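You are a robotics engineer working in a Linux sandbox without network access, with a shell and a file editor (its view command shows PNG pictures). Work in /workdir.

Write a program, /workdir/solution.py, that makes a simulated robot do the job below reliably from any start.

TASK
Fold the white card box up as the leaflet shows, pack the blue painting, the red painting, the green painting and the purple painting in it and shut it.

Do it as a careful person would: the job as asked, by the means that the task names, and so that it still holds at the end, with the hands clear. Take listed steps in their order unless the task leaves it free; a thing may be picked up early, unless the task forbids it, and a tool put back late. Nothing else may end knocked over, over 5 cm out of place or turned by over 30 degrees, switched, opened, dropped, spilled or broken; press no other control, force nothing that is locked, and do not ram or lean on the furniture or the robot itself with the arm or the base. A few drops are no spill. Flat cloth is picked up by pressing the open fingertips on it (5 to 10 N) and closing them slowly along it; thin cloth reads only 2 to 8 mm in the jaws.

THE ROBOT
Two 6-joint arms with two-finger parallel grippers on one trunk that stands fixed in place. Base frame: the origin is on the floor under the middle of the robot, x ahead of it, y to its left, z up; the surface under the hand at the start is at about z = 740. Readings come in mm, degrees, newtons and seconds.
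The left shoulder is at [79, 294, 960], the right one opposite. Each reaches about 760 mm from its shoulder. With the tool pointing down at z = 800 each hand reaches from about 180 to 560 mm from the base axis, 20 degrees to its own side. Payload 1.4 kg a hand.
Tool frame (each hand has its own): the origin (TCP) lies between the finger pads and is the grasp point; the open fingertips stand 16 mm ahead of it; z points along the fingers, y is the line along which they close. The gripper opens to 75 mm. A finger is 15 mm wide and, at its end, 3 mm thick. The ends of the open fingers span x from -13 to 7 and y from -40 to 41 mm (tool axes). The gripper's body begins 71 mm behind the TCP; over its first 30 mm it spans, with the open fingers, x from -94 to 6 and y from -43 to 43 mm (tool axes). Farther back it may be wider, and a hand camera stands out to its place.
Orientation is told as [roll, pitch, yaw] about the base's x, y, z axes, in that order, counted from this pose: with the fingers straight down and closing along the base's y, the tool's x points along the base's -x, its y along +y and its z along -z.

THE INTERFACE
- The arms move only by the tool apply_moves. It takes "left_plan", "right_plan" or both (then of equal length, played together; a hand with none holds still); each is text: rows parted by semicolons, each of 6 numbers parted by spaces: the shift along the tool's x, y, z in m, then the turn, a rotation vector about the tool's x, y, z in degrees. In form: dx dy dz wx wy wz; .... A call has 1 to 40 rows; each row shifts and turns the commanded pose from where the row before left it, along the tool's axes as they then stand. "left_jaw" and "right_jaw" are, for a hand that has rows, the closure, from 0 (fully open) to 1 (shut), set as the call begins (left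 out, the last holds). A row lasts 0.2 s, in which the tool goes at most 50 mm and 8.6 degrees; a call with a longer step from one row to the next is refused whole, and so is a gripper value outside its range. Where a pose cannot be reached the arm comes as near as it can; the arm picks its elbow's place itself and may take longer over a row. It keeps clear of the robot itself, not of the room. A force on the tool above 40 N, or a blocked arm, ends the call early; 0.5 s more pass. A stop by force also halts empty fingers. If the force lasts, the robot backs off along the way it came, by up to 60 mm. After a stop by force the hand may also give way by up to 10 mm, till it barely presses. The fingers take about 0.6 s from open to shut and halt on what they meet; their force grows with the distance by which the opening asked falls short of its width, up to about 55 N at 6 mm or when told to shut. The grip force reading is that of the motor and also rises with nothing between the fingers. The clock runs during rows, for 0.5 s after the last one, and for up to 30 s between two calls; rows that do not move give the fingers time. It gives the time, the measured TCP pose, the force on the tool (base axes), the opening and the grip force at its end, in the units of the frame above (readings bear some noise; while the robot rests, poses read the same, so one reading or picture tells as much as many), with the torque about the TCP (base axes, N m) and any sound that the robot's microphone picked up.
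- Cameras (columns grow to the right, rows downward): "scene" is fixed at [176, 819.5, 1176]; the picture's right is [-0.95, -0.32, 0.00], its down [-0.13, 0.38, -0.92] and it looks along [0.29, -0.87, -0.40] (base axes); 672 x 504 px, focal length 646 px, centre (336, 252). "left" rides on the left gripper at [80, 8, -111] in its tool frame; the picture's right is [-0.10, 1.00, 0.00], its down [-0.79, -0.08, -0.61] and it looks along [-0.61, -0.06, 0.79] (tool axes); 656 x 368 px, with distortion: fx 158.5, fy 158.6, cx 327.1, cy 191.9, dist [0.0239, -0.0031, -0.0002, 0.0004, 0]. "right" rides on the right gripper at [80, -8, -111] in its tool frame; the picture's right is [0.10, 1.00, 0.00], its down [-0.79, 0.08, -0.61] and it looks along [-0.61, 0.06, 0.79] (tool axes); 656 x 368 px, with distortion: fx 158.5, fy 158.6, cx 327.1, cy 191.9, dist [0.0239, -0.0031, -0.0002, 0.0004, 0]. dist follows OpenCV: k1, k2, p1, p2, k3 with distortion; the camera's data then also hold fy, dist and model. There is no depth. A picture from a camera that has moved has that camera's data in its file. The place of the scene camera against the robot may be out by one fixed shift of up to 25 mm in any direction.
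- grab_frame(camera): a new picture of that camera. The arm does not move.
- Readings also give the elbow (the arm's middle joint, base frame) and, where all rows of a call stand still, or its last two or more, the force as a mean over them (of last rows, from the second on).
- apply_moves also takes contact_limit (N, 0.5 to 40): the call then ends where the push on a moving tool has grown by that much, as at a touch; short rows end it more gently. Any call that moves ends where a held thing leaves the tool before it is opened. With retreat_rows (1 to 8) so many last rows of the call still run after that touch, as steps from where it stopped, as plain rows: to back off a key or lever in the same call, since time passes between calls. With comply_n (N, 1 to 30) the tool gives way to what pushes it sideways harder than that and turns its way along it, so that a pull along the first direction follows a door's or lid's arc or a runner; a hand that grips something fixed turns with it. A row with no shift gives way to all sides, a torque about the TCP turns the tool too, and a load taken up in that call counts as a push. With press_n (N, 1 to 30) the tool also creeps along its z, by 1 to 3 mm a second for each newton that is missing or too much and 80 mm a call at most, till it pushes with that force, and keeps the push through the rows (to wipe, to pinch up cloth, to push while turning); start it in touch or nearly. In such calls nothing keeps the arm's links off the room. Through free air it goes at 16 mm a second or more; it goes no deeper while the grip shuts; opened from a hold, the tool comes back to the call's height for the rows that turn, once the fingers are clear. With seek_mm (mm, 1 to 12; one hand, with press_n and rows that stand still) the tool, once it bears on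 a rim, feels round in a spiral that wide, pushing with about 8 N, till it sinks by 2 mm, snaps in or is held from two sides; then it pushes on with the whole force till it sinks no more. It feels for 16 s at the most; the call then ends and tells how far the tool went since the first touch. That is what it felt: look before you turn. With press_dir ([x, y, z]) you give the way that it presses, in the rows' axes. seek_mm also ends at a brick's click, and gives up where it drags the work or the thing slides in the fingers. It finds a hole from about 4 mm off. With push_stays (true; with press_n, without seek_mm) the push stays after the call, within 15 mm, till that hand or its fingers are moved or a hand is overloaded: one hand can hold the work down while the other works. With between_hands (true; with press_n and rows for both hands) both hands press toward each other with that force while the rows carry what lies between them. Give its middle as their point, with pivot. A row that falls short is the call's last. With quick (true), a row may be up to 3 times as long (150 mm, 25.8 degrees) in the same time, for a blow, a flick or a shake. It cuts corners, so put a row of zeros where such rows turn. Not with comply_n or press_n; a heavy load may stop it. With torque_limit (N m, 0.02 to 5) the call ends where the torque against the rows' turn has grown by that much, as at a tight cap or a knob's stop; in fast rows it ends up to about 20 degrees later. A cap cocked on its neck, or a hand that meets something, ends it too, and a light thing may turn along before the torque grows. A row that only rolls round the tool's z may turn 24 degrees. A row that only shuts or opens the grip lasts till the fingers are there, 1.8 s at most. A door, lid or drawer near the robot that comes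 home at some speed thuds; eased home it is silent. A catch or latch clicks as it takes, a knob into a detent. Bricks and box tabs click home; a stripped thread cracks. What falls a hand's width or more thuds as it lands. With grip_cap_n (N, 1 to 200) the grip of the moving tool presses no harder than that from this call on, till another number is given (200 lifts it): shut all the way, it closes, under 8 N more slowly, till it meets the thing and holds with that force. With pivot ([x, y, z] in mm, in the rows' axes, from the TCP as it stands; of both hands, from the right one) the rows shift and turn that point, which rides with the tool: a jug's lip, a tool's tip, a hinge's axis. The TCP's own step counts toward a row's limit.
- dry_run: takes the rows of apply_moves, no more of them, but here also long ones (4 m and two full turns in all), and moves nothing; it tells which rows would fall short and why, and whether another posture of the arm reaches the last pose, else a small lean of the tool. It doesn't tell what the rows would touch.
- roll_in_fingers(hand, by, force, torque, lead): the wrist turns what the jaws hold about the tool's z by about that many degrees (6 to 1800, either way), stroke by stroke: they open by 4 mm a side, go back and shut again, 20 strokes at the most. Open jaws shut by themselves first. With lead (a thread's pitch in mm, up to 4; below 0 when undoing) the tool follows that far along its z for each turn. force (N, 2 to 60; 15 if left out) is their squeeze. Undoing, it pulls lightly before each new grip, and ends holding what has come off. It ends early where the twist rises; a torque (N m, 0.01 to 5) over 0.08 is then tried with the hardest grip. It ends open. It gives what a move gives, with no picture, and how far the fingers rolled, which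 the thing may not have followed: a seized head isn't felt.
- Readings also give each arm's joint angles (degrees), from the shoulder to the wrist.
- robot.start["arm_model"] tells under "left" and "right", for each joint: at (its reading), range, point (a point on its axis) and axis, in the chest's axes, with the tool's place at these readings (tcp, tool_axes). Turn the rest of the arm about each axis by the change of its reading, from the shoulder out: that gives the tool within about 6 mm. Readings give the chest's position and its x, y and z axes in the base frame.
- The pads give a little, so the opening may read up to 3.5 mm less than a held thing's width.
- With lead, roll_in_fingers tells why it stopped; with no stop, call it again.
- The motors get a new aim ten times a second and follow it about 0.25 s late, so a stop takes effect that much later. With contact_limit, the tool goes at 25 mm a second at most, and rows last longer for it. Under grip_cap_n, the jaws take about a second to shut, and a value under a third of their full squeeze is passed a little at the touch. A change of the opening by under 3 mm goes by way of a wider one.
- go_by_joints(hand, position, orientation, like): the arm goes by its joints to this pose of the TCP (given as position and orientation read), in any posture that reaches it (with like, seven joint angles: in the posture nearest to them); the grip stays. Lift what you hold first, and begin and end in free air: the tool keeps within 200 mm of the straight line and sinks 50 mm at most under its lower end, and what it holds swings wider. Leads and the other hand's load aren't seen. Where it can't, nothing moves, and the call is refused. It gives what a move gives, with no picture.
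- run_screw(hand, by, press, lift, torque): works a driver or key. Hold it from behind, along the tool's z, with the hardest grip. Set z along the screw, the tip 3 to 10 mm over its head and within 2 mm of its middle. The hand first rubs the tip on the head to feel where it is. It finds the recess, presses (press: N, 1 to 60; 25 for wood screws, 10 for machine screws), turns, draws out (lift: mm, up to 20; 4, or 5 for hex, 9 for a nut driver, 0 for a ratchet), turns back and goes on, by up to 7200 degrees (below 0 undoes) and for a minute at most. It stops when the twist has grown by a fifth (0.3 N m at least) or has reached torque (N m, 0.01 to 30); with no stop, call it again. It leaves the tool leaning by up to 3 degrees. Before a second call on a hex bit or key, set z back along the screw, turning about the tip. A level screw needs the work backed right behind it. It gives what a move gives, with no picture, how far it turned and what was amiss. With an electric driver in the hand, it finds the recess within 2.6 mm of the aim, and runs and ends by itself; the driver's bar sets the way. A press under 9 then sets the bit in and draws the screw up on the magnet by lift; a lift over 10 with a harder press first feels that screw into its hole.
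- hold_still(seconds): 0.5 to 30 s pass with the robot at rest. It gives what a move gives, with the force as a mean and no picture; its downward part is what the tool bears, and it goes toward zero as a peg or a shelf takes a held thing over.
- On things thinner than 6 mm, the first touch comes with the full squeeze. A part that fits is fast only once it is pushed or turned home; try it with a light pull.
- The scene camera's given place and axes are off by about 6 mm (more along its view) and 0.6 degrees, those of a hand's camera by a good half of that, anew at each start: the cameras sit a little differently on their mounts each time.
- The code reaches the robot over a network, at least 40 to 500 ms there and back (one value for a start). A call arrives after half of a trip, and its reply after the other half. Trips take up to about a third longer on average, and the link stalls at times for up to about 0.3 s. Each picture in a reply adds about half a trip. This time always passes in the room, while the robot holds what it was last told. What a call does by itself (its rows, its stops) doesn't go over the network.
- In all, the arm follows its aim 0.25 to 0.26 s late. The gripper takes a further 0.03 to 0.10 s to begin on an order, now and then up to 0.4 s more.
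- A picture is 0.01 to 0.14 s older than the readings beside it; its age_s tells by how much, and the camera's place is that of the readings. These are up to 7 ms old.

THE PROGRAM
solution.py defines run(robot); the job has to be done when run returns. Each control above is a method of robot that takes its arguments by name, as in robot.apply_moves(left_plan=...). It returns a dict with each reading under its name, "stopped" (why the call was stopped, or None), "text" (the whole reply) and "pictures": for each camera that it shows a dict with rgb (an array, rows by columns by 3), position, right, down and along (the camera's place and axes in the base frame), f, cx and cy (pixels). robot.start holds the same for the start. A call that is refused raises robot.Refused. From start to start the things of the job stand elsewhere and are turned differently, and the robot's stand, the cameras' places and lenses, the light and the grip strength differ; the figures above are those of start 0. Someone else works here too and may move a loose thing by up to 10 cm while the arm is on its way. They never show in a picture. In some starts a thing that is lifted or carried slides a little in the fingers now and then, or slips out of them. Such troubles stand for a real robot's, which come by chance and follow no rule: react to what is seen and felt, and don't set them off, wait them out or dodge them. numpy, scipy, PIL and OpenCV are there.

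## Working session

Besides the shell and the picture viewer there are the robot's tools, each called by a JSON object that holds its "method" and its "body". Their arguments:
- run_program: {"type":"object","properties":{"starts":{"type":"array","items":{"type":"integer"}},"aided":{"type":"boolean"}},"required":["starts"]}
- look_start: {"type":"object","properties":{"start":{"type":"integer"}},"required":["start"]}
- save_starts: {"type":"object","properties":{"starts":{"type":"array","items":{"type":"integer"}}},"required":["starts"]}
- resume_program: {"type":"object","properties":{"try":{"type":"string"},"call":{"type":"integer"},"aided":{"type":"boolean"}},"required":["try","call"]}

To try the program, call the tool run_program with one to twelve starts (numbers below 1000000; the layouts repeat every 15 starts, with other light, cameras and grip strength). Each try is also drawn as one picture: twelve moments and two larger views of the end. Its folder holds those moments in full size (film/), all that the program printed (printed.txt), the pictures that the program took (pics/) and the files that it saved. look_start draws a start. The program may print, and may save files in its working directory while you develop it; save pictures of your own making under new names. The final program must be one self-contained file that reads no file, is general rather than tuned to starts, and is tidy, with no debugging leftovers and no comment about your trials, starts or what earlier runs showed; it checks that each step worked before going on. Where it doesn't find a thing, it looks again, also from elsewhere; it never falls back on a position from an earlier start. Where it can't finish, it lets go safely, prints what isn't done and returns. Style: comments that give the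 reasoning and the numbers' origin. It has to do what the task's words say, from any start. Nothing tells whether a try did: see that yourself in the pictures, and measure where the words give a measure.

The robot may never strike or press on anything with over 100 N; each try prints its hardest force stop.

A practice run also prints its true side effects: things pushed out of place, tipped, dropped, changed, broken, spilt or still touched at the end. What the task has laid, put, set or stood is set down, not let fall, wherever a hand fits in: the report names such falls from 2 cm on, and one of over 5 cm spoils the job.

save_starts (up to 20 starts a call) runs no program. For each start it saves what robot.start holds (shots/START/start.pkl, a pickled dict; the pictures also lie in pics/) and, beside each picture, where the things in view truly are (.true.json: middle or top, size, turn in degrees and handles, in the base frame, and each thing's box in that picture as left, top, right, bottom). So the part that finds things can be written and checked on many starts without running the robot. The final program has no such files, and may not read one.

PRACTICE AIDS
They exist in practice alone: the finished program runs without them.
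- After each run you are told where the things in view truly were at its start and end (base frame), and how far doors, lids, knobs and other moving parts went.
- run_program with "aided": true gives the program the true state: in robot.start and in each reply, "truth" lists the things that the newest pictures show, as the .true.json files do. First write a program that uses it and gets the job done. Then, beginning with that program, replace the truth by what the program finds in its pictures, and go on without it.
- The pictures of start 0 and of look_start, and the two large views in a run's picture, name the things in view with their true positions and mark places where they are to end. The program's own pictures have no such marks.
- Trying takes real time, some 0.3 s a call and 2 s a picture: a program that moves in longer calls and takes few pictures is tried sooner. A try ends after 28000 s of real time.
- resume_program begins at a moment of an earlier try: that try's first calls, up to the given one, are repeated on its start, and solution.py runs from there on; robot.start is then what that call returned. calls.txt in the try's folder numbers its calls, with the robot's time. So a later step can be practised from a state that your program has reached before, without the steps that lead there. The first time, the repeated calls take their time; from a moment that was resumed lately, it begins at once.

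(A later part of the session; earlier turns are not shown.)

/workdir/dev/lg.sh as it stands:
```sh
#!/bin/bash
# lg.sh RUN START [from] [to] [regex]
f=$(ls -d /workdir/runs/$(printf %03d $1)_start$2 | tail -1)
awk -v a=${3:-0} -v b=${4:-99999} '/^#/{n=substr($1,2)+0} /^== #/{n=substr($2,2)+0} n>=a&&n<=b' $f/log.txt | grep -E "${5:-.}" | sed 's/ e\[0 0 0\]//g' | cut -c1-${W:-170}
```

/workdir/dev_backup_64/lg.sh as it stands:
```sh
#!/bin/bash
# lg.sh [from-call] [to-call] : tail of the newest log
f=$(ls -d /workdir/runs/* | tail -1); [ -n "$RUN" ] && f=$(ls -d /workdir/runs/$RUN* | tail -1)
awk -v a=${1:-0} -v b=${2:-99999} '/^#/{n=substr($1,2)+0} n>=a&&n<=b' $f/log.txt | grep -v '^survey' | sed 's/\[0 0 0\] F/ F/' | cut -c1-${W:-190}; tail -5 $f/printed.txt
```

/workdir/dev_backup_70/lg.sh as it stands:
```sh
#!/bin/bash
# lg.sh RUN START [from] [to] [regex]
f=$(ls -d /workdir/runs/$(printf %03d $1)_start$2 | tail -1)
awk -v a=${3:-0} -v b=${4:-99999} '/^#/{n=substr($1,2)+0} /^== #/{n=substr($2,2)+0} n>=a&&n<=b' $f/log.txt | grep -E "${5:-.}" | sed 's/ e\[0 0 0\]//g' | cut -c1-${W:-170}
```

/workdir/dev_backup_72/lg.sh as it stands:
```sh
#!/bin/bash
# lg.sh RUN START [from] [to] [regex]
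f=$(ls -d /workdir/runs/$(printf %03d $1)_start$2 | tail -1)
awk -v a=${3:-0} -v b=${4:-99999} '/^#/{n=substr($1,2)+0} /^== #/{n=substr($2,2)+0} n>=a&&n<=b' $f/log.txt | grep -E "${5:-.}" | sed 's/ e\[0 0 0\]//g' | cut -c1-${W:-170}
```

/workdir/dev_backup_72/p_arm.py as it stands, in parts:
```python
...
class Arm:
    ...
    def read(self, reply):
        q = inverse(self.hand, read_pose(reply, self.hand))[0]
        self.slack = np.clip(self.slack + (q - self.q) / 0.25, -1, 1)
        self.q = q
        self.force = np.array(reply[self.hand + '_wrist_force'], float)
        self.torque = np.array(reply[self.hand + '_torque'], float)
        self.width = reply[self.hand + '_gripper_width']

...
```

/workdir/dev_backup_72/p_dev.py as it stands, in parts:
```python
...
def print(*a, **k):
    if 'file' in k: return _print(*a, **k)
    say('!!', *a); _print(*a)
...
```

```bash
cd /workdir/dev; cat ov.py; cat /tmp/v.py; cat /tmp/ang.py; ls ../runs/072_start20 ../runs/072_start20/film; ls ../runs/072_start20/pics | tr '\n' ' '
```

```text
# ov.py cols scale RUN START call...  : overlays with the program's own estimate refitted
from lib import *
cols,sc,run,st=int(sys.argv[1]),float(sys.argv[2]),int(sys.argv[3]),int(sys.argv[4]); ims=[]
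for c in sys.argv[5:]:
    d=snap('/workdir/runs/%03d_start%d/snap_%03d.pkl'%(run,st,int(c)))
    if d['B'] is None: ims.append(cv2.resize(np.clip(d['view'].rgb,0,255).astype(np.uint8)[...,::-1],None,fx=2,fy=2)); continue
    fit=track([d['view']],d['B'],d['est'],d['unsure'],d['hidden'])
    im=overlay(d['view'],fit.B,fit.angles,fit.cameras[0]); cv2.putText(im,'%s %.2f'%(c,fit.share),(8,30),0,1,(0,255,255),2); ims.append(im)
sheet(ims,cols,sc)
import sys,pickle,glob,cv2,numpy as np
ims=[]
for spec in sys.argv[2:]:
    run,start,call=spec.split(':')
    d=pickle.load(open(glob.glob('/workdir/runs/%03d_start%s/snap_%03d.pkl'%(int(run),start,int(call)))[-1],'rb'))
    ims.append(cv2.imdecode(d['pic']['png'],1)[...,::-1])
c=int(sys.argv[1]); ims+= [ims[0]*0]*(-len(ims)%c)
cv2.imwrite('/tmp/a.png',np.vstack([np.hstack(ims[i:i+c]) for i in range(0,len(ims),c)]))
import sys,pickle,glob
for spec in sys.argv[1:]:
    run,start,call=spec.split(':')
    d=pickle.load(open(glob.glob('/workdir/runs/%03d_start%s/snap_%03d.pkl'%(int(run),start,int(call)))[-1],'rb'))
    print(spec,{k:round(v,1) for k,v in d['ang'].items()}); print('  est',{k:round(float(v)) for k,v in d['est'].items()})
    print('  ',{k.split()[0]:([round(x) for x in t['centre']],round(t['yaw'])) for k,t in d['truth'].items() if 'painting' in k or k=='white card box'})
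../runs/072_start20:
calls.txt
film
film.png
log.txt
pics
printed.txt
snap_001.pkl
snap_002.pkl
snap_005.pkl
snap_007.pkl
snap_009.pkl
snap_011.pkl
snap_013.pkl
snap_015.pkl
snap_017.pkl
snap_020.pkl
snap_022.pkl
snap_024.pkl
snap_026.pkl
snap_028.pkl
snap_030.pkl
snap_032.pkl
snap_035.pkl
snap_036.pkl
snap_037.pkl
snap_038.pkl
snap_039.pkl
snap_041.pkl
snap_050.pkl
snap_052.pkl
snap_061.pkl
snap_063.pkl
snap_076.pkl
snap_078.pkl
snap_091.pkl
snap_093.pkl
snap_094.pkl
snap_099.pkl
snap_100.pkl
snap_102.pkl
snap_103.pkl
snap_121.pkl
snap_122.pkl
snap_123.pkl
snap_124.pkl
snap_126.pkl
snap_127.pkl
snap_145.pkl
snap_146.pkl
snap_147.pkl
snap_148.pkl
snap_150.pkl
snap_151.pkl
snap_169.pkl
snap_170.pkl
snap_171.pkl
snap_172.pkl
solution.py
st

../runs/072_start20/film:
00_0s.png
01_19s.png
02_43s.png
03_68s.png
04_86s.png
05_102s.png
06_122s.png
07_147s.png
08_173s.png
09_216s.png
10_256s.png
11_294s.png
000_left.json 000_left.png 000_right.json 000_right.png 000_scene.json 000_scene.png 001_left.json 001_left.png 002_right.json 002_right.png 006_left.json 006_left.png 009_left.json 009_left.png 011_left.json 011_left.png 014_left.json 014_left.png 016_left.json 016_left.png 019_left.json 019_left.png 021_left.json 021_left.png 025_right.json 025_right.png 028_right.json 028_right.png 030_right.json 030_right.png 033_right.json 033_right.png 035_right.json 035_right.png 038_right.json 038_right.png 040_right.json 040_right.png 045_left.json 045_left.png 046_left.json 046_left.png 048_right.json 048_right.png 049_left.json 049_left.png 050_right.json 050_right.png 053_left.json 053_left.png 064_left.json 064_left.png 067_left.json 067_left.png 079_left.json 079_left.png 082_right.json 082_right.png 097_right.json 097_right.png 100_right.json 100_right.png 115_right.json 115_right.png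 118_left.json 118_left.png 119_right.json 119_right.png 125_left.json 125_left.png 126_right.json 126_right.png 128_left.json 128_left.png 129_right.json 129_right.png 150_left.json 150_left.png 151_right.json 151_right.png 152_left.json 152_left.png 153_right.json 153_right.png 155_left.json 155_left.png 156_right.json 156_right.png 177_left.json 177_left.png 178_right.json 178_right.png 179_left.json 179_left.png 180_right.json 180_right.png 182_left.json 182_left.png 183_right.json 183_right.png 203_left.json 203_left.png 204_right.json 204_right.png 205_left.json 205_left.png 206_right.json 206_right.png 
```

```bash
cd /workdir/dev; W=220 ./lg.sh 72 20 132 140 'crack'; W=220 ./lg.sh 72 20 156 164 'crack'; echo; for s in 15 17 19 21 22 23 24 25 26 28 29; do echo "--- $s"; awk '/== .*crack:side/{c++} c>=1&&c<=2' ../runs/072_start$s/log.txt | grep -E 'crack:side. [lr].*(sideR|sideL)=' | head -12 | awk '{print}' | sed 's/ e\[0 0 0\]//g' | cut -c1-150 | sed -n '2,5p'; done
```

```text
#132 crack:sideR r[-117 2 3] e[-2 4 0] F[-5 2 6] w46 
#133 crack:sideR r[-110 3 4] e[2 4 1] F[-7 0 2] w46 
#134 crack:sideR r[-110 2 8] e[2 4 -3] F[-8 0 -1] w46 sideR=1
#135 crack:sideR r[-107 2 39] e[2 3 -3] F[-7 0 -1] w46 back=2 sideR=9 sideL=2 box(423 12 755 y92 t9)
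#136 crack:sideR r[-101 2 65] e[1 3 -4] F[-9 1 -1] w46 wingR=4 sideR=14 sideL=7 box(424 14 765 y92 t15)
#137 crack:sideR r[-51 -4 100] e[41 -3 2] F[0 0 -1] w46 wingR=1 back=0 sideR=-0 sideL=0 box(424 11 742 y92 t0)
#138 crack:sideR r[-51 0 112] e[0 1 -1] F[-1 2 0] w46 
#139 crack:sideR l[109 0 22] e[-1 1 -1] F[0 0 -1] w0 
#140 crack:sideR l[109 0 72] e[0 0 -1] F[-1 0 0] w0 
#156 crack:sideR r[-112 2 3] e[2 3 0] F[-4 2 4] w46 
#157 crack:sideR r[-110 2 4] e[2 3 1] F[-7 0 0] w46 
#158 crack:sideR r[-110 2 10] e[2 3 -1] F[-7 -2 -1] w46 sideR=2 box(424 11 744 y92 t2)
#159 crack:sideR r[-107 2 39] e[2 2 -3] F[-8 1 -1] w46 back=2 sideR=9 sideL=1 box(424 12 755 y93 t9)
#160 crack:sideR r[-101 1 65] e[1 2 -5] F[-7 0 -2] w46 wingR=4 back=3 sideR=14 sideL=6 box(424 14 765 y93 t15)
#161 crack:sideR r[-49 -5 101] e[43 -4 4] F[-1 1 -1] w46 wingR=0 back=0 sideR=0 sideL=-0 box(424 11 742 y93 t0)
#162 crack:sideR r[-48 0 113] e[0 0 -1] F[-1 0 0] w46 
#163 crack:sideR l[108 -1 22] e[-1 -1 0] F[0 0 0] w0 
#164 crack:sideR l[108 -1 73] e[0 -1 -1] F[-1 0 -1] w0 

--- 15
#115 crack:sideR l[-101 -1 66] e[1 0 -4] F[-8 0 0] w45 sideR=15 sideL=4 back=4 box(404 -5 766 y-112 t15)
#116 crack:sideR l[-92 -3 91] e[-1 -2 -7] F[-6 -2 1] w45 sideR=22 back=6 box(402 -9 777 y-112 t22)
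#117 crack:sideR l[-34 -5 122] e[41 -4 -4] F[0 0 0] w45 sideR=3 wingR=1 sideL=0 back=1 box(405 -2 746 y-112 t3)
#119 crack:sideR r[111 -2 23] e[0 0 -1] F[0 1 -1] w0 sideR=5 box(406 -2 741 y-112 t0)
--- 17
#116 crack:sideR l[-109 -2 36] e[1 -1 -6] F[-7 -1 0] w45 sideL=2 sideR=8 back=2 box(390 -62 755 y-87 t8)
#117 crack:sideR l[-103 -2 64] e[0 -2 -6] F[-7 -2 0] w45 sideL=4 sideR=15 front=1 back=4 box(390 -64 765 y-87 t15)
#118 crack:sideR l[-93 -3 93] e[0 -2 -5] F[-8 0 1] w45 sideR=22 back=6 box(390 -68 777 y-87 t23)
#119 crack:sideR l[-36 7 127] e[41 8 0] F[-2 -1 0] w45 sideL=1 sideR=2 back=0 wingR=1 box(390 -61 745 y-87 t2)
--- 19
#122 crack:sideR l[-108 -2 38] e[0 -2 -4] F[-8 -2 -1] w46 sideL=2 back=2 sideR=9 box(416 14 755 y-93 t9)
#123 crack:sideR l[-101 -2 68] e[1 -2 -2] F[-6 2 0] w46 sideL=4 front=1 back=4 sideR=16 box(416 12 766 y-93 t16)
#124 crack:sideR l[-90 -3 95] e[1 -3 -3] F[-8 1 0] w46 back=6 sideR=23 box(416 8 778 y-93 t23)
#125 crack:sideR l[-35 2 127] e[40 2 1] F[-2 -3 0] w45 sideL=0 back=0 sideR=2 box(417 16 745 y-93 t2)
--- 21
#112 crack:sideR l[-103 -3 64] e[-1 -3 -6] F[-8 -1 0] w45 sideR=15 sideL=4 back=4 box(409 -16 765 y-81 t15)
#113 crack:sideR l[-93 -4 92] e[-2 -3 -6] F[-7 0 1] w45 front=1 sideR=22 back=6 box(410 -20 777 y-81 t22)
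#114 crack:sideR l[-37 4 128] e[39 4 1] F[-1 -1 0] w44 sideR=2 sideL=0 back=0 box(409 -12 745 y-81 t2)
#116 crack:sideR r[109 -1 21] e[0 0 -1] F[0 0 -1] w0 sideR=6 box(409 -12 741 y-81 t0)
--- 22
#104 crack:sideR l[-101 0 67] e[0 -1 -3] F[-9 0 0] w45 sideR=15 back=4 sideL=4 box(392 8 767 y-110 t16)
#105 crack:sideR l[-91 0 93] e[-1 -1 -4] F[-7 -1 1] w45 sideR=22 back=6 box(391 5 777 y-110 t23)
#106 crack:sideR l[-38 -3 125] e[36 -5 -1] F[1 -1 0] w45 sideR=2 back=0 sideL=0 box(394 12 745 y-110 t2)
#108 crack:sideR r[111 3 24] e[0 1 1] F[0 0 -1] w0 sideR=7 box(394 12 741 y-110 t0)
--- 23
#102 crack:sideR l[-109 -3 37] e[-1 -3 -5] F[-8 0 -1] w45 sideL=2 sideR=8 back=2 box(417 7 755 y-86 t8)
#103 crack:sideR l[-102 -3 66] e[0 -3 -3] F[-8 -1 1] w45 sideL=4 front=1 sideR=15 back=4 box(417 5 766 y-86 t16)
#104 crack:sideR l[-93 -3 93] e[-2 -3 -5] F[-8 0 1] w45 sideR=22 back=6 box(417 1 777 y-86 t23)
#105 crack:sideR l[-37 7 126] e[38 7 -1] F[-2 -2 -1] w44 sideL=0 sideR=2 back=0 box(417 9 745 y-86 t2)
--- 24
#112 crack:sideR l[-101 4 67] e[1 0 -4] F[-8 0 0] w45 sideR=15 back=4 sideL=4 box(422 -5 766 y-107 t15)
#113 crack:sideR l[-90 4 96] e[1 0 -2] F[-7 2 2] w45 sideR=23 back=6 box(421 -9 778 y-107 t23)
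#114 crack:sideR l[-77 4 121] e[-1 0 -7] F[-9 -3 3] w45 sideR=30 back=8 sideL=6 box(419 -14 788 y-107 t30)
#115 crack:sideR l[-122 1 53] e[0 -3 1] F[0 2 0] w44 sideR=3 front=1 back=0 sideL=1 box(423 -2 746 y-107 t3)
--- 25
#107 crack:sideR l[-102 -3 65] e[-1 -3 -5] F[-8 -1 0] w46 sideR=15 sideL=4 back=4 box(409 -21 766 y-79 t15)
#108 crack:sideR l[-92 -3 93] e[-2 -3 -5] F[-7 0 1] w46 sideR=22 back=6 box(410 -25 777 y-79 t23)
#109 crack:sideR l[-35 6 128] e[40 7 1] F[0 -1 0] w45 sideR=2 sideL=0 back=0 box(409 -17 745 y-79 t2)
#111 crack:sideR r[110 0 22] e[0 1 -1] F[0 0 -1] w0 sideR=6 box(409 -17 741 y-79 t0)
--- 26
#92 crack:sideR l[-103 -2 65] e[0 -2 -5] F[-7 0 0] w45 sideR=15 front=1 sideL=4 back=4 box(419 56 765 y-93 t15)
#93 crack:sideR l[-59 -3 96] e[32 -3 -2] F[1 -1 0] w44 sideR=2 sideL=1 back=0 box(419 59 745 y-93 t2)
#95 crack:sideR r[111 0 21] e[1 1 -1] F[0 -1 -1] w0 sideR=4 box(419 59 741 y-92 t0)
#109 crack:sideR r[109 0 3] F[0 0 16] w0 sideR=2 box(419 59 744 y-92 t2)
--- 28
#98 crack:sideR l[-108 0 37] e[1 -1 -5] F[-8 0 0] w45 sideL=2 back=2 sideR=8 box(405 -12 755 y-105 t8)
#99 crack:sideR l[-102 -1 66] e[0 -1 -4] F[-7 -1 0] w45 sideL=4 back=4 sideR=15 box(404 -14 766 y-105 t15)
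#100 crack:sideR l[-92 -1 92] e[-1 -1 -6] F[-8 0 0] w45 back=6 sideR=22 box(403 -18 776 y-105 t22)
#101 crack:sideR l[-36 -3 125] e[40 -3 -2] F[0 -3 0] w45 sideL=0 back=0 sideR=2 box(405 -11 745 y-105 t2)
--- 29
#98 crack:sideR l[-107 -3 38] e[1 -2 -4] F[-8 0 -1] w46 sideR=8 back=2 sideL=2 box(401 10 755 y-97 t9)
#99 crack:sideR l[-100 -3 67] e[1 -3 -3] F[-8 1 1] w46 sideR=15 front=1 back=4 sideL=4 box(401 8 766 y-97 t16)
#100 crack:sideR l[-51 -2 98] e[40 -1 1] F[-1 -2 -1] w46 sideR=1 back=0 sideL=1 box(401 11 743 y-97 t1)
#102 crack:sideR r[110 -2 20] e[1 -1 -2] F[0 0 -1] w0 sideR=3 box(401 11 741 y-97 t0)
```

```bash
cd /workdir/dev; sed -n 125,136p ../runs/072_start20/calls.txt | cut -c1-160; cat > /tmp/cr.py <<'E'
import re,glob,pickle,sys
for d in sorted(glob.glob('/workdir/runs/%s_start*'%sys.argv[1])):
    L=open(d+'/log.txt').read().split('\n')
    calls=[l for l in open(d+'/calls.txt').read().split('\n') if l.strip()]
    T=[]
    for l in calls:
        if 'go_by_joints' in l or 'apply_moves' in l or 'grab_frame' in l:
            m=re.findall(r'(\d+\.\d+) ?s',l); T.append(float(m[0]) if m else None)
    for i,l in enumerate(L):
        if l.startswith('== #') and 'crack' in l:
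            out=[]
            for m in L[i+1:i+22]:
                if m.startswith('=='): break
                g=re.match(r'#(\d+) crack\S* ([lr])\[(\S+) (\S+) (\S+)\] (e\[(\S+) \S+ \S+\] )?F\[(\S+) \S+ (\S+)\] w4',m)
                if g: out.append((int(g[1]),int(g[5]),int(g[7] or 0),int(g[8])))
            print(d[-2:],l.split()[-1],' '.join('%d:z%d%s'%(c,z,'!' if abs(e)>15 else '') for c,z,e,f in out[3:]))
E
python3 /tmp/cr.py 072
```

```text
125 225.9 s apply_moves
126 226.2 s grab_frame
127 226.7 s grab_frame
128 229.2 s apply_moves
129 231.6 s apply_moves
130 233.7 s apply_moves
131 234.9 s apply_moves
132 236.6 s apply_moves
133 237.8 s apply_moves
134 239.2 s apply_moves
135 241.0 s apply_moves
136 242.8 s apply_moves
15 crack:sideR 111:z3 112:z3 113:z6 114:z38 115:z66 116:z91 117:z122! 118:z132
15 crack:sideL 130:z4 131:z3 132:z10 133:z41 134:z69 135:z96 136:z123 137:z52
15 crack:wingR 393:z4 394:z4 395:z8 396:z32 397:z59 398:z90 399:z115! 400:z45
15 crack:wingL 412:z4 413:z4 414:z11 415:z38 416:z66 417:z91 418:z118 419:z49
17 crack:sideR 113:z2 114:z3 115:z8 116:z36 117:z64 118:z93 119:z127! 120:z138
17 crack:sideL 132:z3 133:z4 134:z9 135:z42 136:z67 137:z96 138:z124 139:z52
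17 crack:wingR 438:z3 439:z4 440:z7 441:z36 442:z62 443:z87 444:z118 445:z47
17 crack:wingL 457:z4 458:z4 459:z10 460:z33 461:z59 462:z88 463:z115 464:z49
19 crack:sideR 119:z3 120:z3 121:z9 122:z38 123:z68 124:z95 125:z127! 126:z139
19 crack:sideL 138:z4 139:z4 140:z7 141:z38 142:z65 143:z93 144:z121 145:z49
19 crack:sideR 175:z3 176:z3 177:z8 178:z41 179:z68 180:z95 181:z123 182:z52
19 crack:wingR 414:z3 415:z4 416:z7 417:z37 418:z63 419:z94 420:z117 421:z51
19 crack:wingL 433:z5 434:z4 435:z8 436:z34 437:z62 438:z87 439:z115 440:z49
20 crack:sideR 108:z3 109:z4 110:z10 111:z39 112:z66 113:z102! 114:z117
20 crack:sideR 132:z3 133:z4 134:z8 135:z39 136:z65 137:z100! 138:z112
20 crack:sideR 156:z3 157:z4 158:z10 159:z39 160:z65 161:z101! 162:z113
20 crack:sideR 
21 crack:sideR 108:z3 109:z3 110:z5 111:z36 112:z64 113:z92 114:z128! 115:z139
21 crack:sideL 127:z3 128:z3 129:z9 130:z41 131:z68 132:z94 133:z124 134:z53
21 crack:wingR 387:z4 388:z5 389:z6 390:z33 391:z57 392:z84 393:z116 394:z48
21 crack:wingL 406:z4 407:z4 408:z11 409:z38 410:z64 411:z89 412:z116 413:z52
22 crack:sideR 100:z3 101:z3 102:z6 103:z38 104:z67 105:z93 106:z125! 107:z140
22 crack:sideL 119:z2 120:z3 121:z11 122:z42 123:z71 124:z98 125:z125 126:z54
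22 crack:wingR 402:z4 403:z4 404:z9 405:z39 406:z69 407:z96 408:z120 409:z53
22 crack:wingL 421:z3 422:z4 423:z9 424:z39 425:z63 426:z92 427:z119 428:z49
23 crack:sideR 99:z3 100:z3 101:z7 102:z37 103:z66 104:z93 105:z126! 106:z137
23 crack:sideL 118:z4 119:z4 120:z8 121:z39 122:z67 123:z95 124:z125 125:z53
24 crack:sideR 108:z5 109:z5 110:z8 111:z39 112:z67 113:z96 114:z121 115:z53
24 crack:sideL 127:z3 128:z3 129:z9 130:z40 131:z67 132:z95 133:z124 134:z53
24 crack:wingR 402:z5 403:z5 404:z9 405:z36 406:z63 407:z90 408:z117 409:z49
24 crack:wingL 421:z4 422:z4 423:z9 424:z41 425:z64 426:z93 427:z120 428:z50
25 crack:sideR 103:z3 104:z3 105:z7 106:z38 107:z65 108:z93 109:z128! 110:z138
25 crack:sideL 122:z3 123:z3 124:z9 125:z40 126:z68 127:z95 128:z121 129:z53
25 crack:wingR 417:z4 418:z3 419:z7 420:z37 421:z65 422:z87 423:z116 424:z51
25 crack:wingL 436:z4 437:z5 438:z9 439:z37 440:z63 441:z92 442:z114 443:z51
26 crack:sideR 88:z3 89:z4 90:z6 91:z37 92:z65 93:z96! 94:z108
26 crack:sideR 112:z3 113:z4 114:z9 115:z39 116:z66 117:z94 118:z122 119:z51
26 crack:sideL 131:z3 132:z4 133:z11 134:z41 135:z68 136:z97 137:z124 138:z50
26 crack:wingR 414:z4 415:z4 416:z7 417:z36 418:z60 419:z83 420:z117 421:z47
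26 crack:wingL 433:z3 434:z3 435:z7 436:z37 437:z63 438:z92 439:z117 440:z48
28 crack:sideR 95:z3 96:z3 97:z8 98:z37 99:z66 100:z92 101:z125! 102:z137
28 crack:sideL 114:z3 115:z4 116:z7 117:z40 118:z67 119:z95 120:z122 121:z52
28 crack:wingR 416:z3 417:z4 418:z7 419:z34 420:z61 421:z89 422:z118 423:z47
28 crack:wingL 435:z4 436:z4 437:z7 438:z36 439:z65 440:z87 441:z116 442:z50
29 crack:sideR 95:z3 96:z3 97:z7 98:z38 99:z67 100:z98! 101:z110
29 crack:sideR 119:z4 120:z4 121:z9 122:z41 123:z67 124:z95 125:z123 126:z51
29 crack:sideL 138:z3 139:z3 140:z10 141:z41 142:z68 143:z94 144:z124 145:z51
29 crack:wingR 420:z4 421:z4 422:z8 423:z32 424:z60 425:z86 426:z117 427:z48
29 crack:wingL 439:z4 440:z4 441:z12 442:z36 443:z63 444:z90 445:z118 446:z47
```

```bash
cd /workdir/dev; W=200 ./lg.sh 72 17 380 392; echo; W=200 ./lg.sh 72 19 150 160; echo; W=200 ./lg.sh 72 29 152 159
```

```text
#380 roll_front r[-7 -64 5] e[1 2 1] F[0 -1 19] w9 top=71 inner=109 back=0
#381 roll_front r[-9 -65 8] e[0 1 -10] F[1 2 -7] w9 back=2 box(395 -47 743 y5 t2)
#382 roll_front r[-7 -64 4] e[1 1 1] F[-2 1 21] w9 back=0 box(395 -47 741 y5 t0)
#383 roll_front r[-8 -65 10] e[0 1 -11] F[0 2 -8] w9 back=2 box(395 -47 744 y5 t2)
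#384 roll_front r[-6 -64 5] e[1 1 1] F[-2 1 20] w9 top=72 inner=108 back=0 box(395 -47 741 y5 t0)
#385 roll_front r[-8 -65 11] e[0 1 -13] F[1 2 -10] w9 top=72 back=3 box(395 -47 745 y5 t3)
#386 roll_front r[-7 -64 4] e[1 1 1] F[0 1 20] w9 top=74 inner=106 back=0 box(395 -47 741 y5 t0)
#387 roll_front r[-8 -65 11] e[0 1 -13] F[1 3 -9] w9 top=73 inner=108 back=3 box(395 -47 745 y5 t3)
#388 roll_front r[-7 -65 4] e[1 1 1] F[0 0 21] w9 top=75 inner=106 back=0 box(395 -47 741 y5 t0)
#389 roll_front r[-9 -66 4] e[0 1 0] F[1 1 0] w17 inner=104
 TEXT #389 ['stopped in row 2 (right hand): the force on the tool passed its limit at 40 N (the readings are from after the stop); the commanded pose is now the measured one']
!! Trying again, as stopped in row 2 (right hand): the force on the tool passed its limit at 40 N (the readings are from after the stop); the commanded pose is now the measured one.
== #389 t700 cpu44 recover
#390 recover l[-2 51 6] e[5 1 -1] F[0 -1 3] w14 r[-5 -63 4] e[4 3 0] F[0 0 1] w31 top=76 box(392 -46 741 y5 t0)
#391 recover l[-9 58 7] e[-2 9 -12] F[-1 -1 0] w14 r[-8 -65 9] e[0 1 -7] F[0 0 -1] w31 box(389 -43 741 y5 t0)
#392 recover l[-2 88 70] e[-3 5 -10] F[-1 0 -1] w14 

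#150 fold:sideR r[131 -1 58] e[0 -1 -1] F[-1 0 1] w30 l[-47 0 68] e[1 0 1] F[0 0 0] w0 
#152 LOOK 401 0.91 d0.8 0.1s move 0.6 err [-3.7 0.3] 0.2
#153 fold:sideR l[-48 -1 9] e[1 -1 -1] F[0 0 1] w0 
#154 fold:sideR l[-47 -4 5] e[2 -5 -2] F[0 2 20] w0 
#155 fold:sideR r[131 -2 13] e[0 -2 0] F[0 0 1] w30 
#156 fold:sideR r[131 -4 10] e[0 -4 2] F[0 0 5] w29 
#157 fold:sideR r[121 0 11] F[-1 0 0] w30 
 TEXT #157 ['stopped in row 4 (right hand): the force on the tool passed its limit at 40 N (the readings are from after the stop); the commanded pose is now the measured one']
!! Trying again, as stopped in row 4 (right hand): the force on the tool passed its limit at 40 N (the readings are from after the stop); the commanded pose is now the measured one.
== #157 t270 cpu17 recover
#158 recover l[-46 0 6] e[0 4 -1] F[-1 -1 1] w14 r[116 0 14] e[-5 0 4] F[1 -2 3] w43 box(413 17 741 y-93 t0)
#159 recover l[-46 -5 12] e[-1 -1 -7] F[1 0 -1] w14 r[118 -3 22] e[-4 -2 -1] F[0 1 -2] w43 
#160 recover l[-80 -7 70] e[0 -3 -9] F[1 -1 0] w14 

#152 LOOK 399 0.98 d0.8 0.1s move 0.8 err [0.6 -3.6] -0.7
#153 fold:sideR l[-47 -2 6] e[2 -2 -3] F[0 -1 1] w0 
#154 fold:sideR l[-46 -1 7] e[3 -1 1] F[-1 -3 24] w0 
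#155 fold:sideR r[131 -2 13] e[0 -2 0] F[0 0 1] w30 
#156 fold:sideR r[132 -4 9] e[1 -4 0] F[1 0 4] w29 
#157 fold:sideR r[122 -1 9] F[0 0 0] w30 
 TEXT #157 ['stopped in row 5 (right hand): the force on the tool passed its limit at 40 N (the readings are from after the stop); the commanded pose is now the measured one']
!! Trying again, as stopped in row 5 (right hand): the force on the tool passed its limit at 40 N (the readings are from after the stop); the commanded pose is now the measured one.
== #157 t243 cpu16 recover
#158 recover l[-44 1 8] e[0 4 1] F[-1 0 2] w14 r[116 -2 13] e[-6 0 4] F[2 -2 4] w44 box(400 12 741 y-97 t0)
#159 recover l[-46 -7 12] e[-2 -3 -7] F[0 1 -1] w14 r[117 -2 21] e[-4 0 0] F[0 -1 -1] w44 
```

```bash
cd /workdir/runs; for s in 17 19 29; do echo "-- $s"; cat 072_start$s/printed.txt | cut -c1-200 | tail -8; done; grep -l "limit at 40" 0[5-7]*_start*/log.txt | while read f; do echo $f $(grep -B1 "TEXT.*limit at 40" $f | grep '^#' | awk '{print $1,$2}' | tr '\n' ' '); done
```

```text
-- 17
Trying again, as the purple painting is not in the fingers.
Trying again, as stopped in row 2 (right hand): the force on the tool passed its limit at 40 N (the readings are from after the stop); the commanded pose is now the measured one.
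The box is folded, packed and shut.
-- 19
Trying again, as the purple painting is not in the fingers.
Trying again, as stopped in row 4 (right hand): the force on the tool passed its limit at 40 N (the readings are from after the stop); the commanded pose is now the measured one.
The box is folded, packed and shut.
-- 29
Trying again, as the card slipped off the fingertip.
Trying again, as stopped in row 5 (right hand): the force on the tool passed its limit at 40 N (the readings are from after the stop); the commanded pose is now the measured one.
The box is folded, packed and shut.
066_start13/log.txt #185 fold:sideL
066_start9/log.txt #417 crack:wingL
070_start1/log.txt #368 roll_front
070_start14/log.txt #163 fold:sideL
072_start17/log.txt #389 roll_front
072_start19/log.txt #157 fold:sideR
072_start29/log.txt #157 fold:sideR
```

```bash
cd /workdir/dev; cat > /tmp/cr.py <<'E'
import re,glob,pickle,sys
for d in sorted(sum([glob.glob('/workdir/runs/%s_start*'%r) for r in sys.argv[1:]],[])):
    L=open(d+'/log.txt').read().split('\n')
    calls=[l.split() for l in open(d+'/calls.txt').read().split('\n') if re.match(r'\d+ ',l)]
    T={int(c[0]):float(c[1]) for c in calls}
    # map: dev call count -> calls.txt number (dev count includes all robot calls)
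    pics=[float(calls[i+1][1])-float(calls[i][1]) for i in range(len(calls)-1) if calls[i+1][3]=='grab_frame' and calls[i][3]=='grab_frame']
    import numpy as np
    first=True
    for i,l in enumerate(L):
        if l.startswith('== #') and 'crack:side' in l and first:
            first=False
            out=[]
            for m in L[i+1:i+22]:
                if m.startswith('=='): break
                g=re.match(r'#(\d+) crack\S* ([lr])\[(\S+) (\S+) (\S+)\] (e\[(\S+) \S+ \S+\] )?F\[(\S+) \S+ (\S+)\] w4',m)
                if g: out.append((int(g[1]),int(g[5]),int(g[7] or 0),int(g[8]),g[2]))
            print(d[-11:],out[0][4],'net %.2f'%np.median(pics),' '.join('z%d%s(%d)'%(z,'!' if abs(e)>15 else '',f) for c,z,e,f,h in out[3:10]))
E
python3 /tmp/cr.py 070 071 072
```

```text
/070_start0 l net 0.20 z2(-5) z3(-9) z7(-9) z38(-9) z65(-8) z93(-7) z122!(0)
/070_start1 l net 0.30 z3(-6) z4(-8) z7(-8) z36(-7) z65(-8) z92(-8) z120(-8)
070_start10 l net 0.70 z2(-4) z2(-9) z7(-7) z38(-6) z66(-8) z93(-7) z128!(-2)
070_start11 l net 0.40 z4(-5) z4(-9) z11(-8) z43(-8) z70(-7) z97(-7) z128!(0)
070_start12 l net 0.20 z2(-6) z3(-7) z7(-7) z40(-9) z66(-8) z96(-9) z127!(-3)
070_start14 l net 0.60 z4(-5) z4(-8) z8(-9) z39(-9) z66(-7) z95(-8) z126!(-1)
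/070_start2 l net 0.40 z3(-5) z3(-9) z5(-8) z38(-7) z65(-8) z96(-8) z126!(-2)
/070_start3 l net 0.60 z3(-6) z3(-9) z7(-8) z39(-8) z67(-7) z95(-7) z123(-9)
/070_start4 l net 0.70 z3(-5) z3(-8) z8(-8) z38(-6) z67(-8) z93(-8) z124!(-1)
/070_start5 r net 0.20 z2(-5) z3(-7) z7(-8) z38(-7) z66(-8) z97(-7) z123!(-3)
/070_start7 l net 0.70 z3(-7) z3(-9) z7(-8) z38(-8) z65(-9) z93(-8) z125!(0)
/070_start8 l net 0.50 z3(-5) z3(-8) z8(-6) z36(-7) z67(-7) z94(-7) z124!(-1)
071_start15 l net 0.30 z3(-4) z3(-9) z7(-8) z38(-8) z66(-9) z94(-8) z127!(0)
071_start16 l net 0.50 z4(-5) z4(-8) z6(-8) z37(-7) z63(-8) z91(-7) z121(-8)
071_start17 l net 0.20 z2(-6) z2(-8) z6(-9) z38(-7) z64(-7) z92(-8) z127!(-3)
071_start18 l net 0.20 z3(-4) z3(-9) z8(-9) z40(-8) z71!(-1) z85(0)
071_start19 l net 0.40 z2(-6) z2(-9) z6(-9) z39(-8) z67(-8) z95(-8) z121!(1)
071_start21 l net 0.60 z3(-5) z3(-9) z6(-8) z38(-8) z66(-8) z93(-8) z129!(-2)
071_start22 l net 0.50 z3(-6) z3(-8) z7(-9) z40(-8) z69(-8) z94(-7) z124!(-1)
071_start23 l net 0.10 z3(-5) z3(-8) z7(-8) z38(-8) z66(-8) z93(-7) z126!(-2)
071_start26 l net 0.20 z3(-4) z4(-8) z10(-8) z42(-7) z70(-6) z101!(1) z114(-2)
071_start27 l net 0.30 z2(-5) z3(-8) z7(-9) z40(-8) z69(-9) z106!(1) z120(-1)
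071_start28 l net 0.60 z3(-4) z3(-9) z8(-8) z39(-8) z64(-7) z94(-8) z123!(0)
072_start15 l net 0.20 z3(-5) z3(-9) z6(-7) z38(-8) z66(-8) z91(-6) z122!(0)
072_start17 l net 0.20 z2(-6) z3(-6) z8(-6) z36(-7) z64(-7) z93(-8) z127!(-2)
072_start19 l net 0.40 z3(-5) z3(-9) z9(-8) z38(-8) z68(-6) z95(-8) z127!(-2)
072_start20 r net 0.50 z3(-5) z4(-8) z10(-8) z39(-8) z66(-7) z102!(0) z117(-2)
072_start21 l net 0.60 z3(-5) z3(-8) z5(-8) z36(-9) z64(-8) z92(-7) z128!(-1)
072_start22 l net 0.50 z3(-5) z3(-9) z6(-8) z38(-8) z67(-9) z93(-7) z125!(1)
072_start23 l net 0.10 z3(-5) z3(-9) z7(-9) z37(-8) z66(-8) z93(-8) z126!(-2)
072_start24 l net 0.50 z5(-6) z5(-9) z8(-9) z39(-8) z67(-8) z96(-7) z121(-9)
072_start25 l net 0.30 z3(-4) z3(-8) z7(-8) z38(-7) z65(-8) z93(-7) z128!(0)
072_start26 l net 0.20 z3(-6) z4(-9) z6(-8) z37(-7) z65(-7) z96!(1) z108(-2)
072_start28 l net 0.60 z3(-4) z3(-8) z8(-8) z37(-8) z66(-7) z92(-8) z125!(0)
072_start29 l net 0.20 z3(-6) z3(-8) z7(-9) z38(-8) z67(-8) z98!(-1) z110(-1)
```

View /workdir/runs/072_start20/film/09_216s.png

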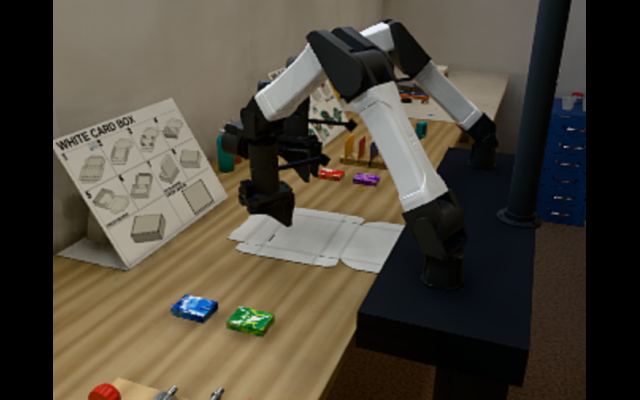

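```bash
cd /workdir/dev; W=200 ./lg.sh 70 5 0 140 '==|crack:sideR [lr].*side' | head -20; for s in 26 27 18; do W=200 ./lg.sh 71 $s 0 140 'crack:sideR [lr].*side' | head -5; done
```

```text
== #0 t0 cpu1 calibrate
== DONE find_box #37
== #39 t68 cpu12 shift_painting:green
== #54 t93 cpu12 shift_painting:blue
== #65 t111 cpu13 shift_painting:purple
== #80 t133 cpu14 shift_painting:red
== #82 t137 cpu14 shift_painting:red
== #84 t140 cpu15 shift_painting:red
== DONE make_room #95
== #95 t157 cpu16 drag:430,0,90
== #104 t172 cpu16 crack:sideR
#114 crack:sideR r[-110 2 7] e[3 0 -4] F[-8 -1 -1] w46 sideR=1 box(451 17 743 y93 t1)
#115 crack:sideR r[-107 2 38] e[2 0 -4] F[-7 0 0] w46 wingR=1 sideR=9 back=2 sideL=2 box(451 18 755 y93 t9)
#116 crack:sideR r[-100 2 66] e[3 0 -4] F[-8 3 -1] w46 sideR=15 back=4 sideL=4 box(451 21 766 y93 t16)
#117 crack:sideR r[-89 1 97] e[3 -1 -1] F[-7 0 2] w46 wingR=2 sideR=23 back=6 box(451 25 779 y93 t24)
#118 crack:sideR r[-34 1 123] e[42 -1 -4] F[-3 5 -1] w45 wingR=1 sideR=3 back=0 sideL=1 box(451 17 746 y93 t3)
#120 crack:sideR l[109 0 19] e[0 -2 -4] F[0 -1 -2] w0 sideR=5 box(451 17 742 y93 t0)
== #123 t199 cpu17 crack:sideL
#135 crack:sideR l[-110 -3 10] e[1 -1 -1] F[-8 -1 -1] w45 sideR=2 box(419 59 744 y-93 t2)
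#136 crack:sideR l[-107 -3 42] e[1 -2 0] F[-7 1 -1] w45 sideR=9 sideL=2 back=3 box(419 58 756 y-93 t9)
#137 crack:sideR l[-101 -4 70] e[1 -2 0] F[-6 -1 -1] w45 sideR=16 front=1 sideL=4 back=4 box(419 55 767 y-93 t16)
#138 crack:sideR l[-54 -2 101] e[37 -1 3] F[1 -1 0] w45 sideR=1 sideL=1 back=0 box(419 59 744 y-93 t1)
#140 crack:sideR r[112 -2 21] e[2 0 -2] F[0 0 -1] w0 sideR=4 box(419 59 741 y-93 t0)
#99 crack:sideR l[-111 0 7] e[-1 -2 -4] F[-9 -1 -2] w45 sideR=1 box(409 -47 744 y-87 t1)
#100 crack:sideR l[-108 -1 40] e[-2 -2 -2] F[-8 0 0] w45 sideR=9 sideL=2 back=2 box(409 -48 756 y-87 t9)
#101 crack:sideR l[-101 0 69] e[-1 -2 -1] F[-9 -4 1] w45 sideR=16 sideL=4 back=4 box(409 -51 768 y-87 t16)
#102 crack:sideR l[-50 4 106] e[39 2 8] F[1 -2 0] w44 sideR=2 sideL=1 back=0 box(409 -47 745 y-87 t2)
#104 crack:sideR r[110 1 24] e[-1 0 1] F[0 0 -1] w0 sideR=3 box(409 -47 741 y-87 t0)
#84 crack:sideR l[-111 2 8] e[1 2 -3] F[-9 0 -1] w46 sideR=1 box(404 26 743 y-93 t1)
#85 crack:sideR l[-108 1 40] e[1 2 -2] F[-8 0 -2] w46 sideL=2 back=3 sideR=9 box(404 25 756 y-93 t9)
#86 crack:sideR l[-80 3 71] e[21 4 1] F[-1 3 0] w45 sideL=1 back=0 sideR=-0 box(404 26 742 y-93 t0)
#106 crack:sideR l[-110 0 8] e[1 1 -3] F[-8 0 0] w46 sideR=1 box(404 26 744 y-93 t1)
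#107 crack:sideR l[-107 0 39] e[1 1 -3] F[-9 0 -1] w46 back=2 sideR=9 box(404 25 756 y-93 t9)
```

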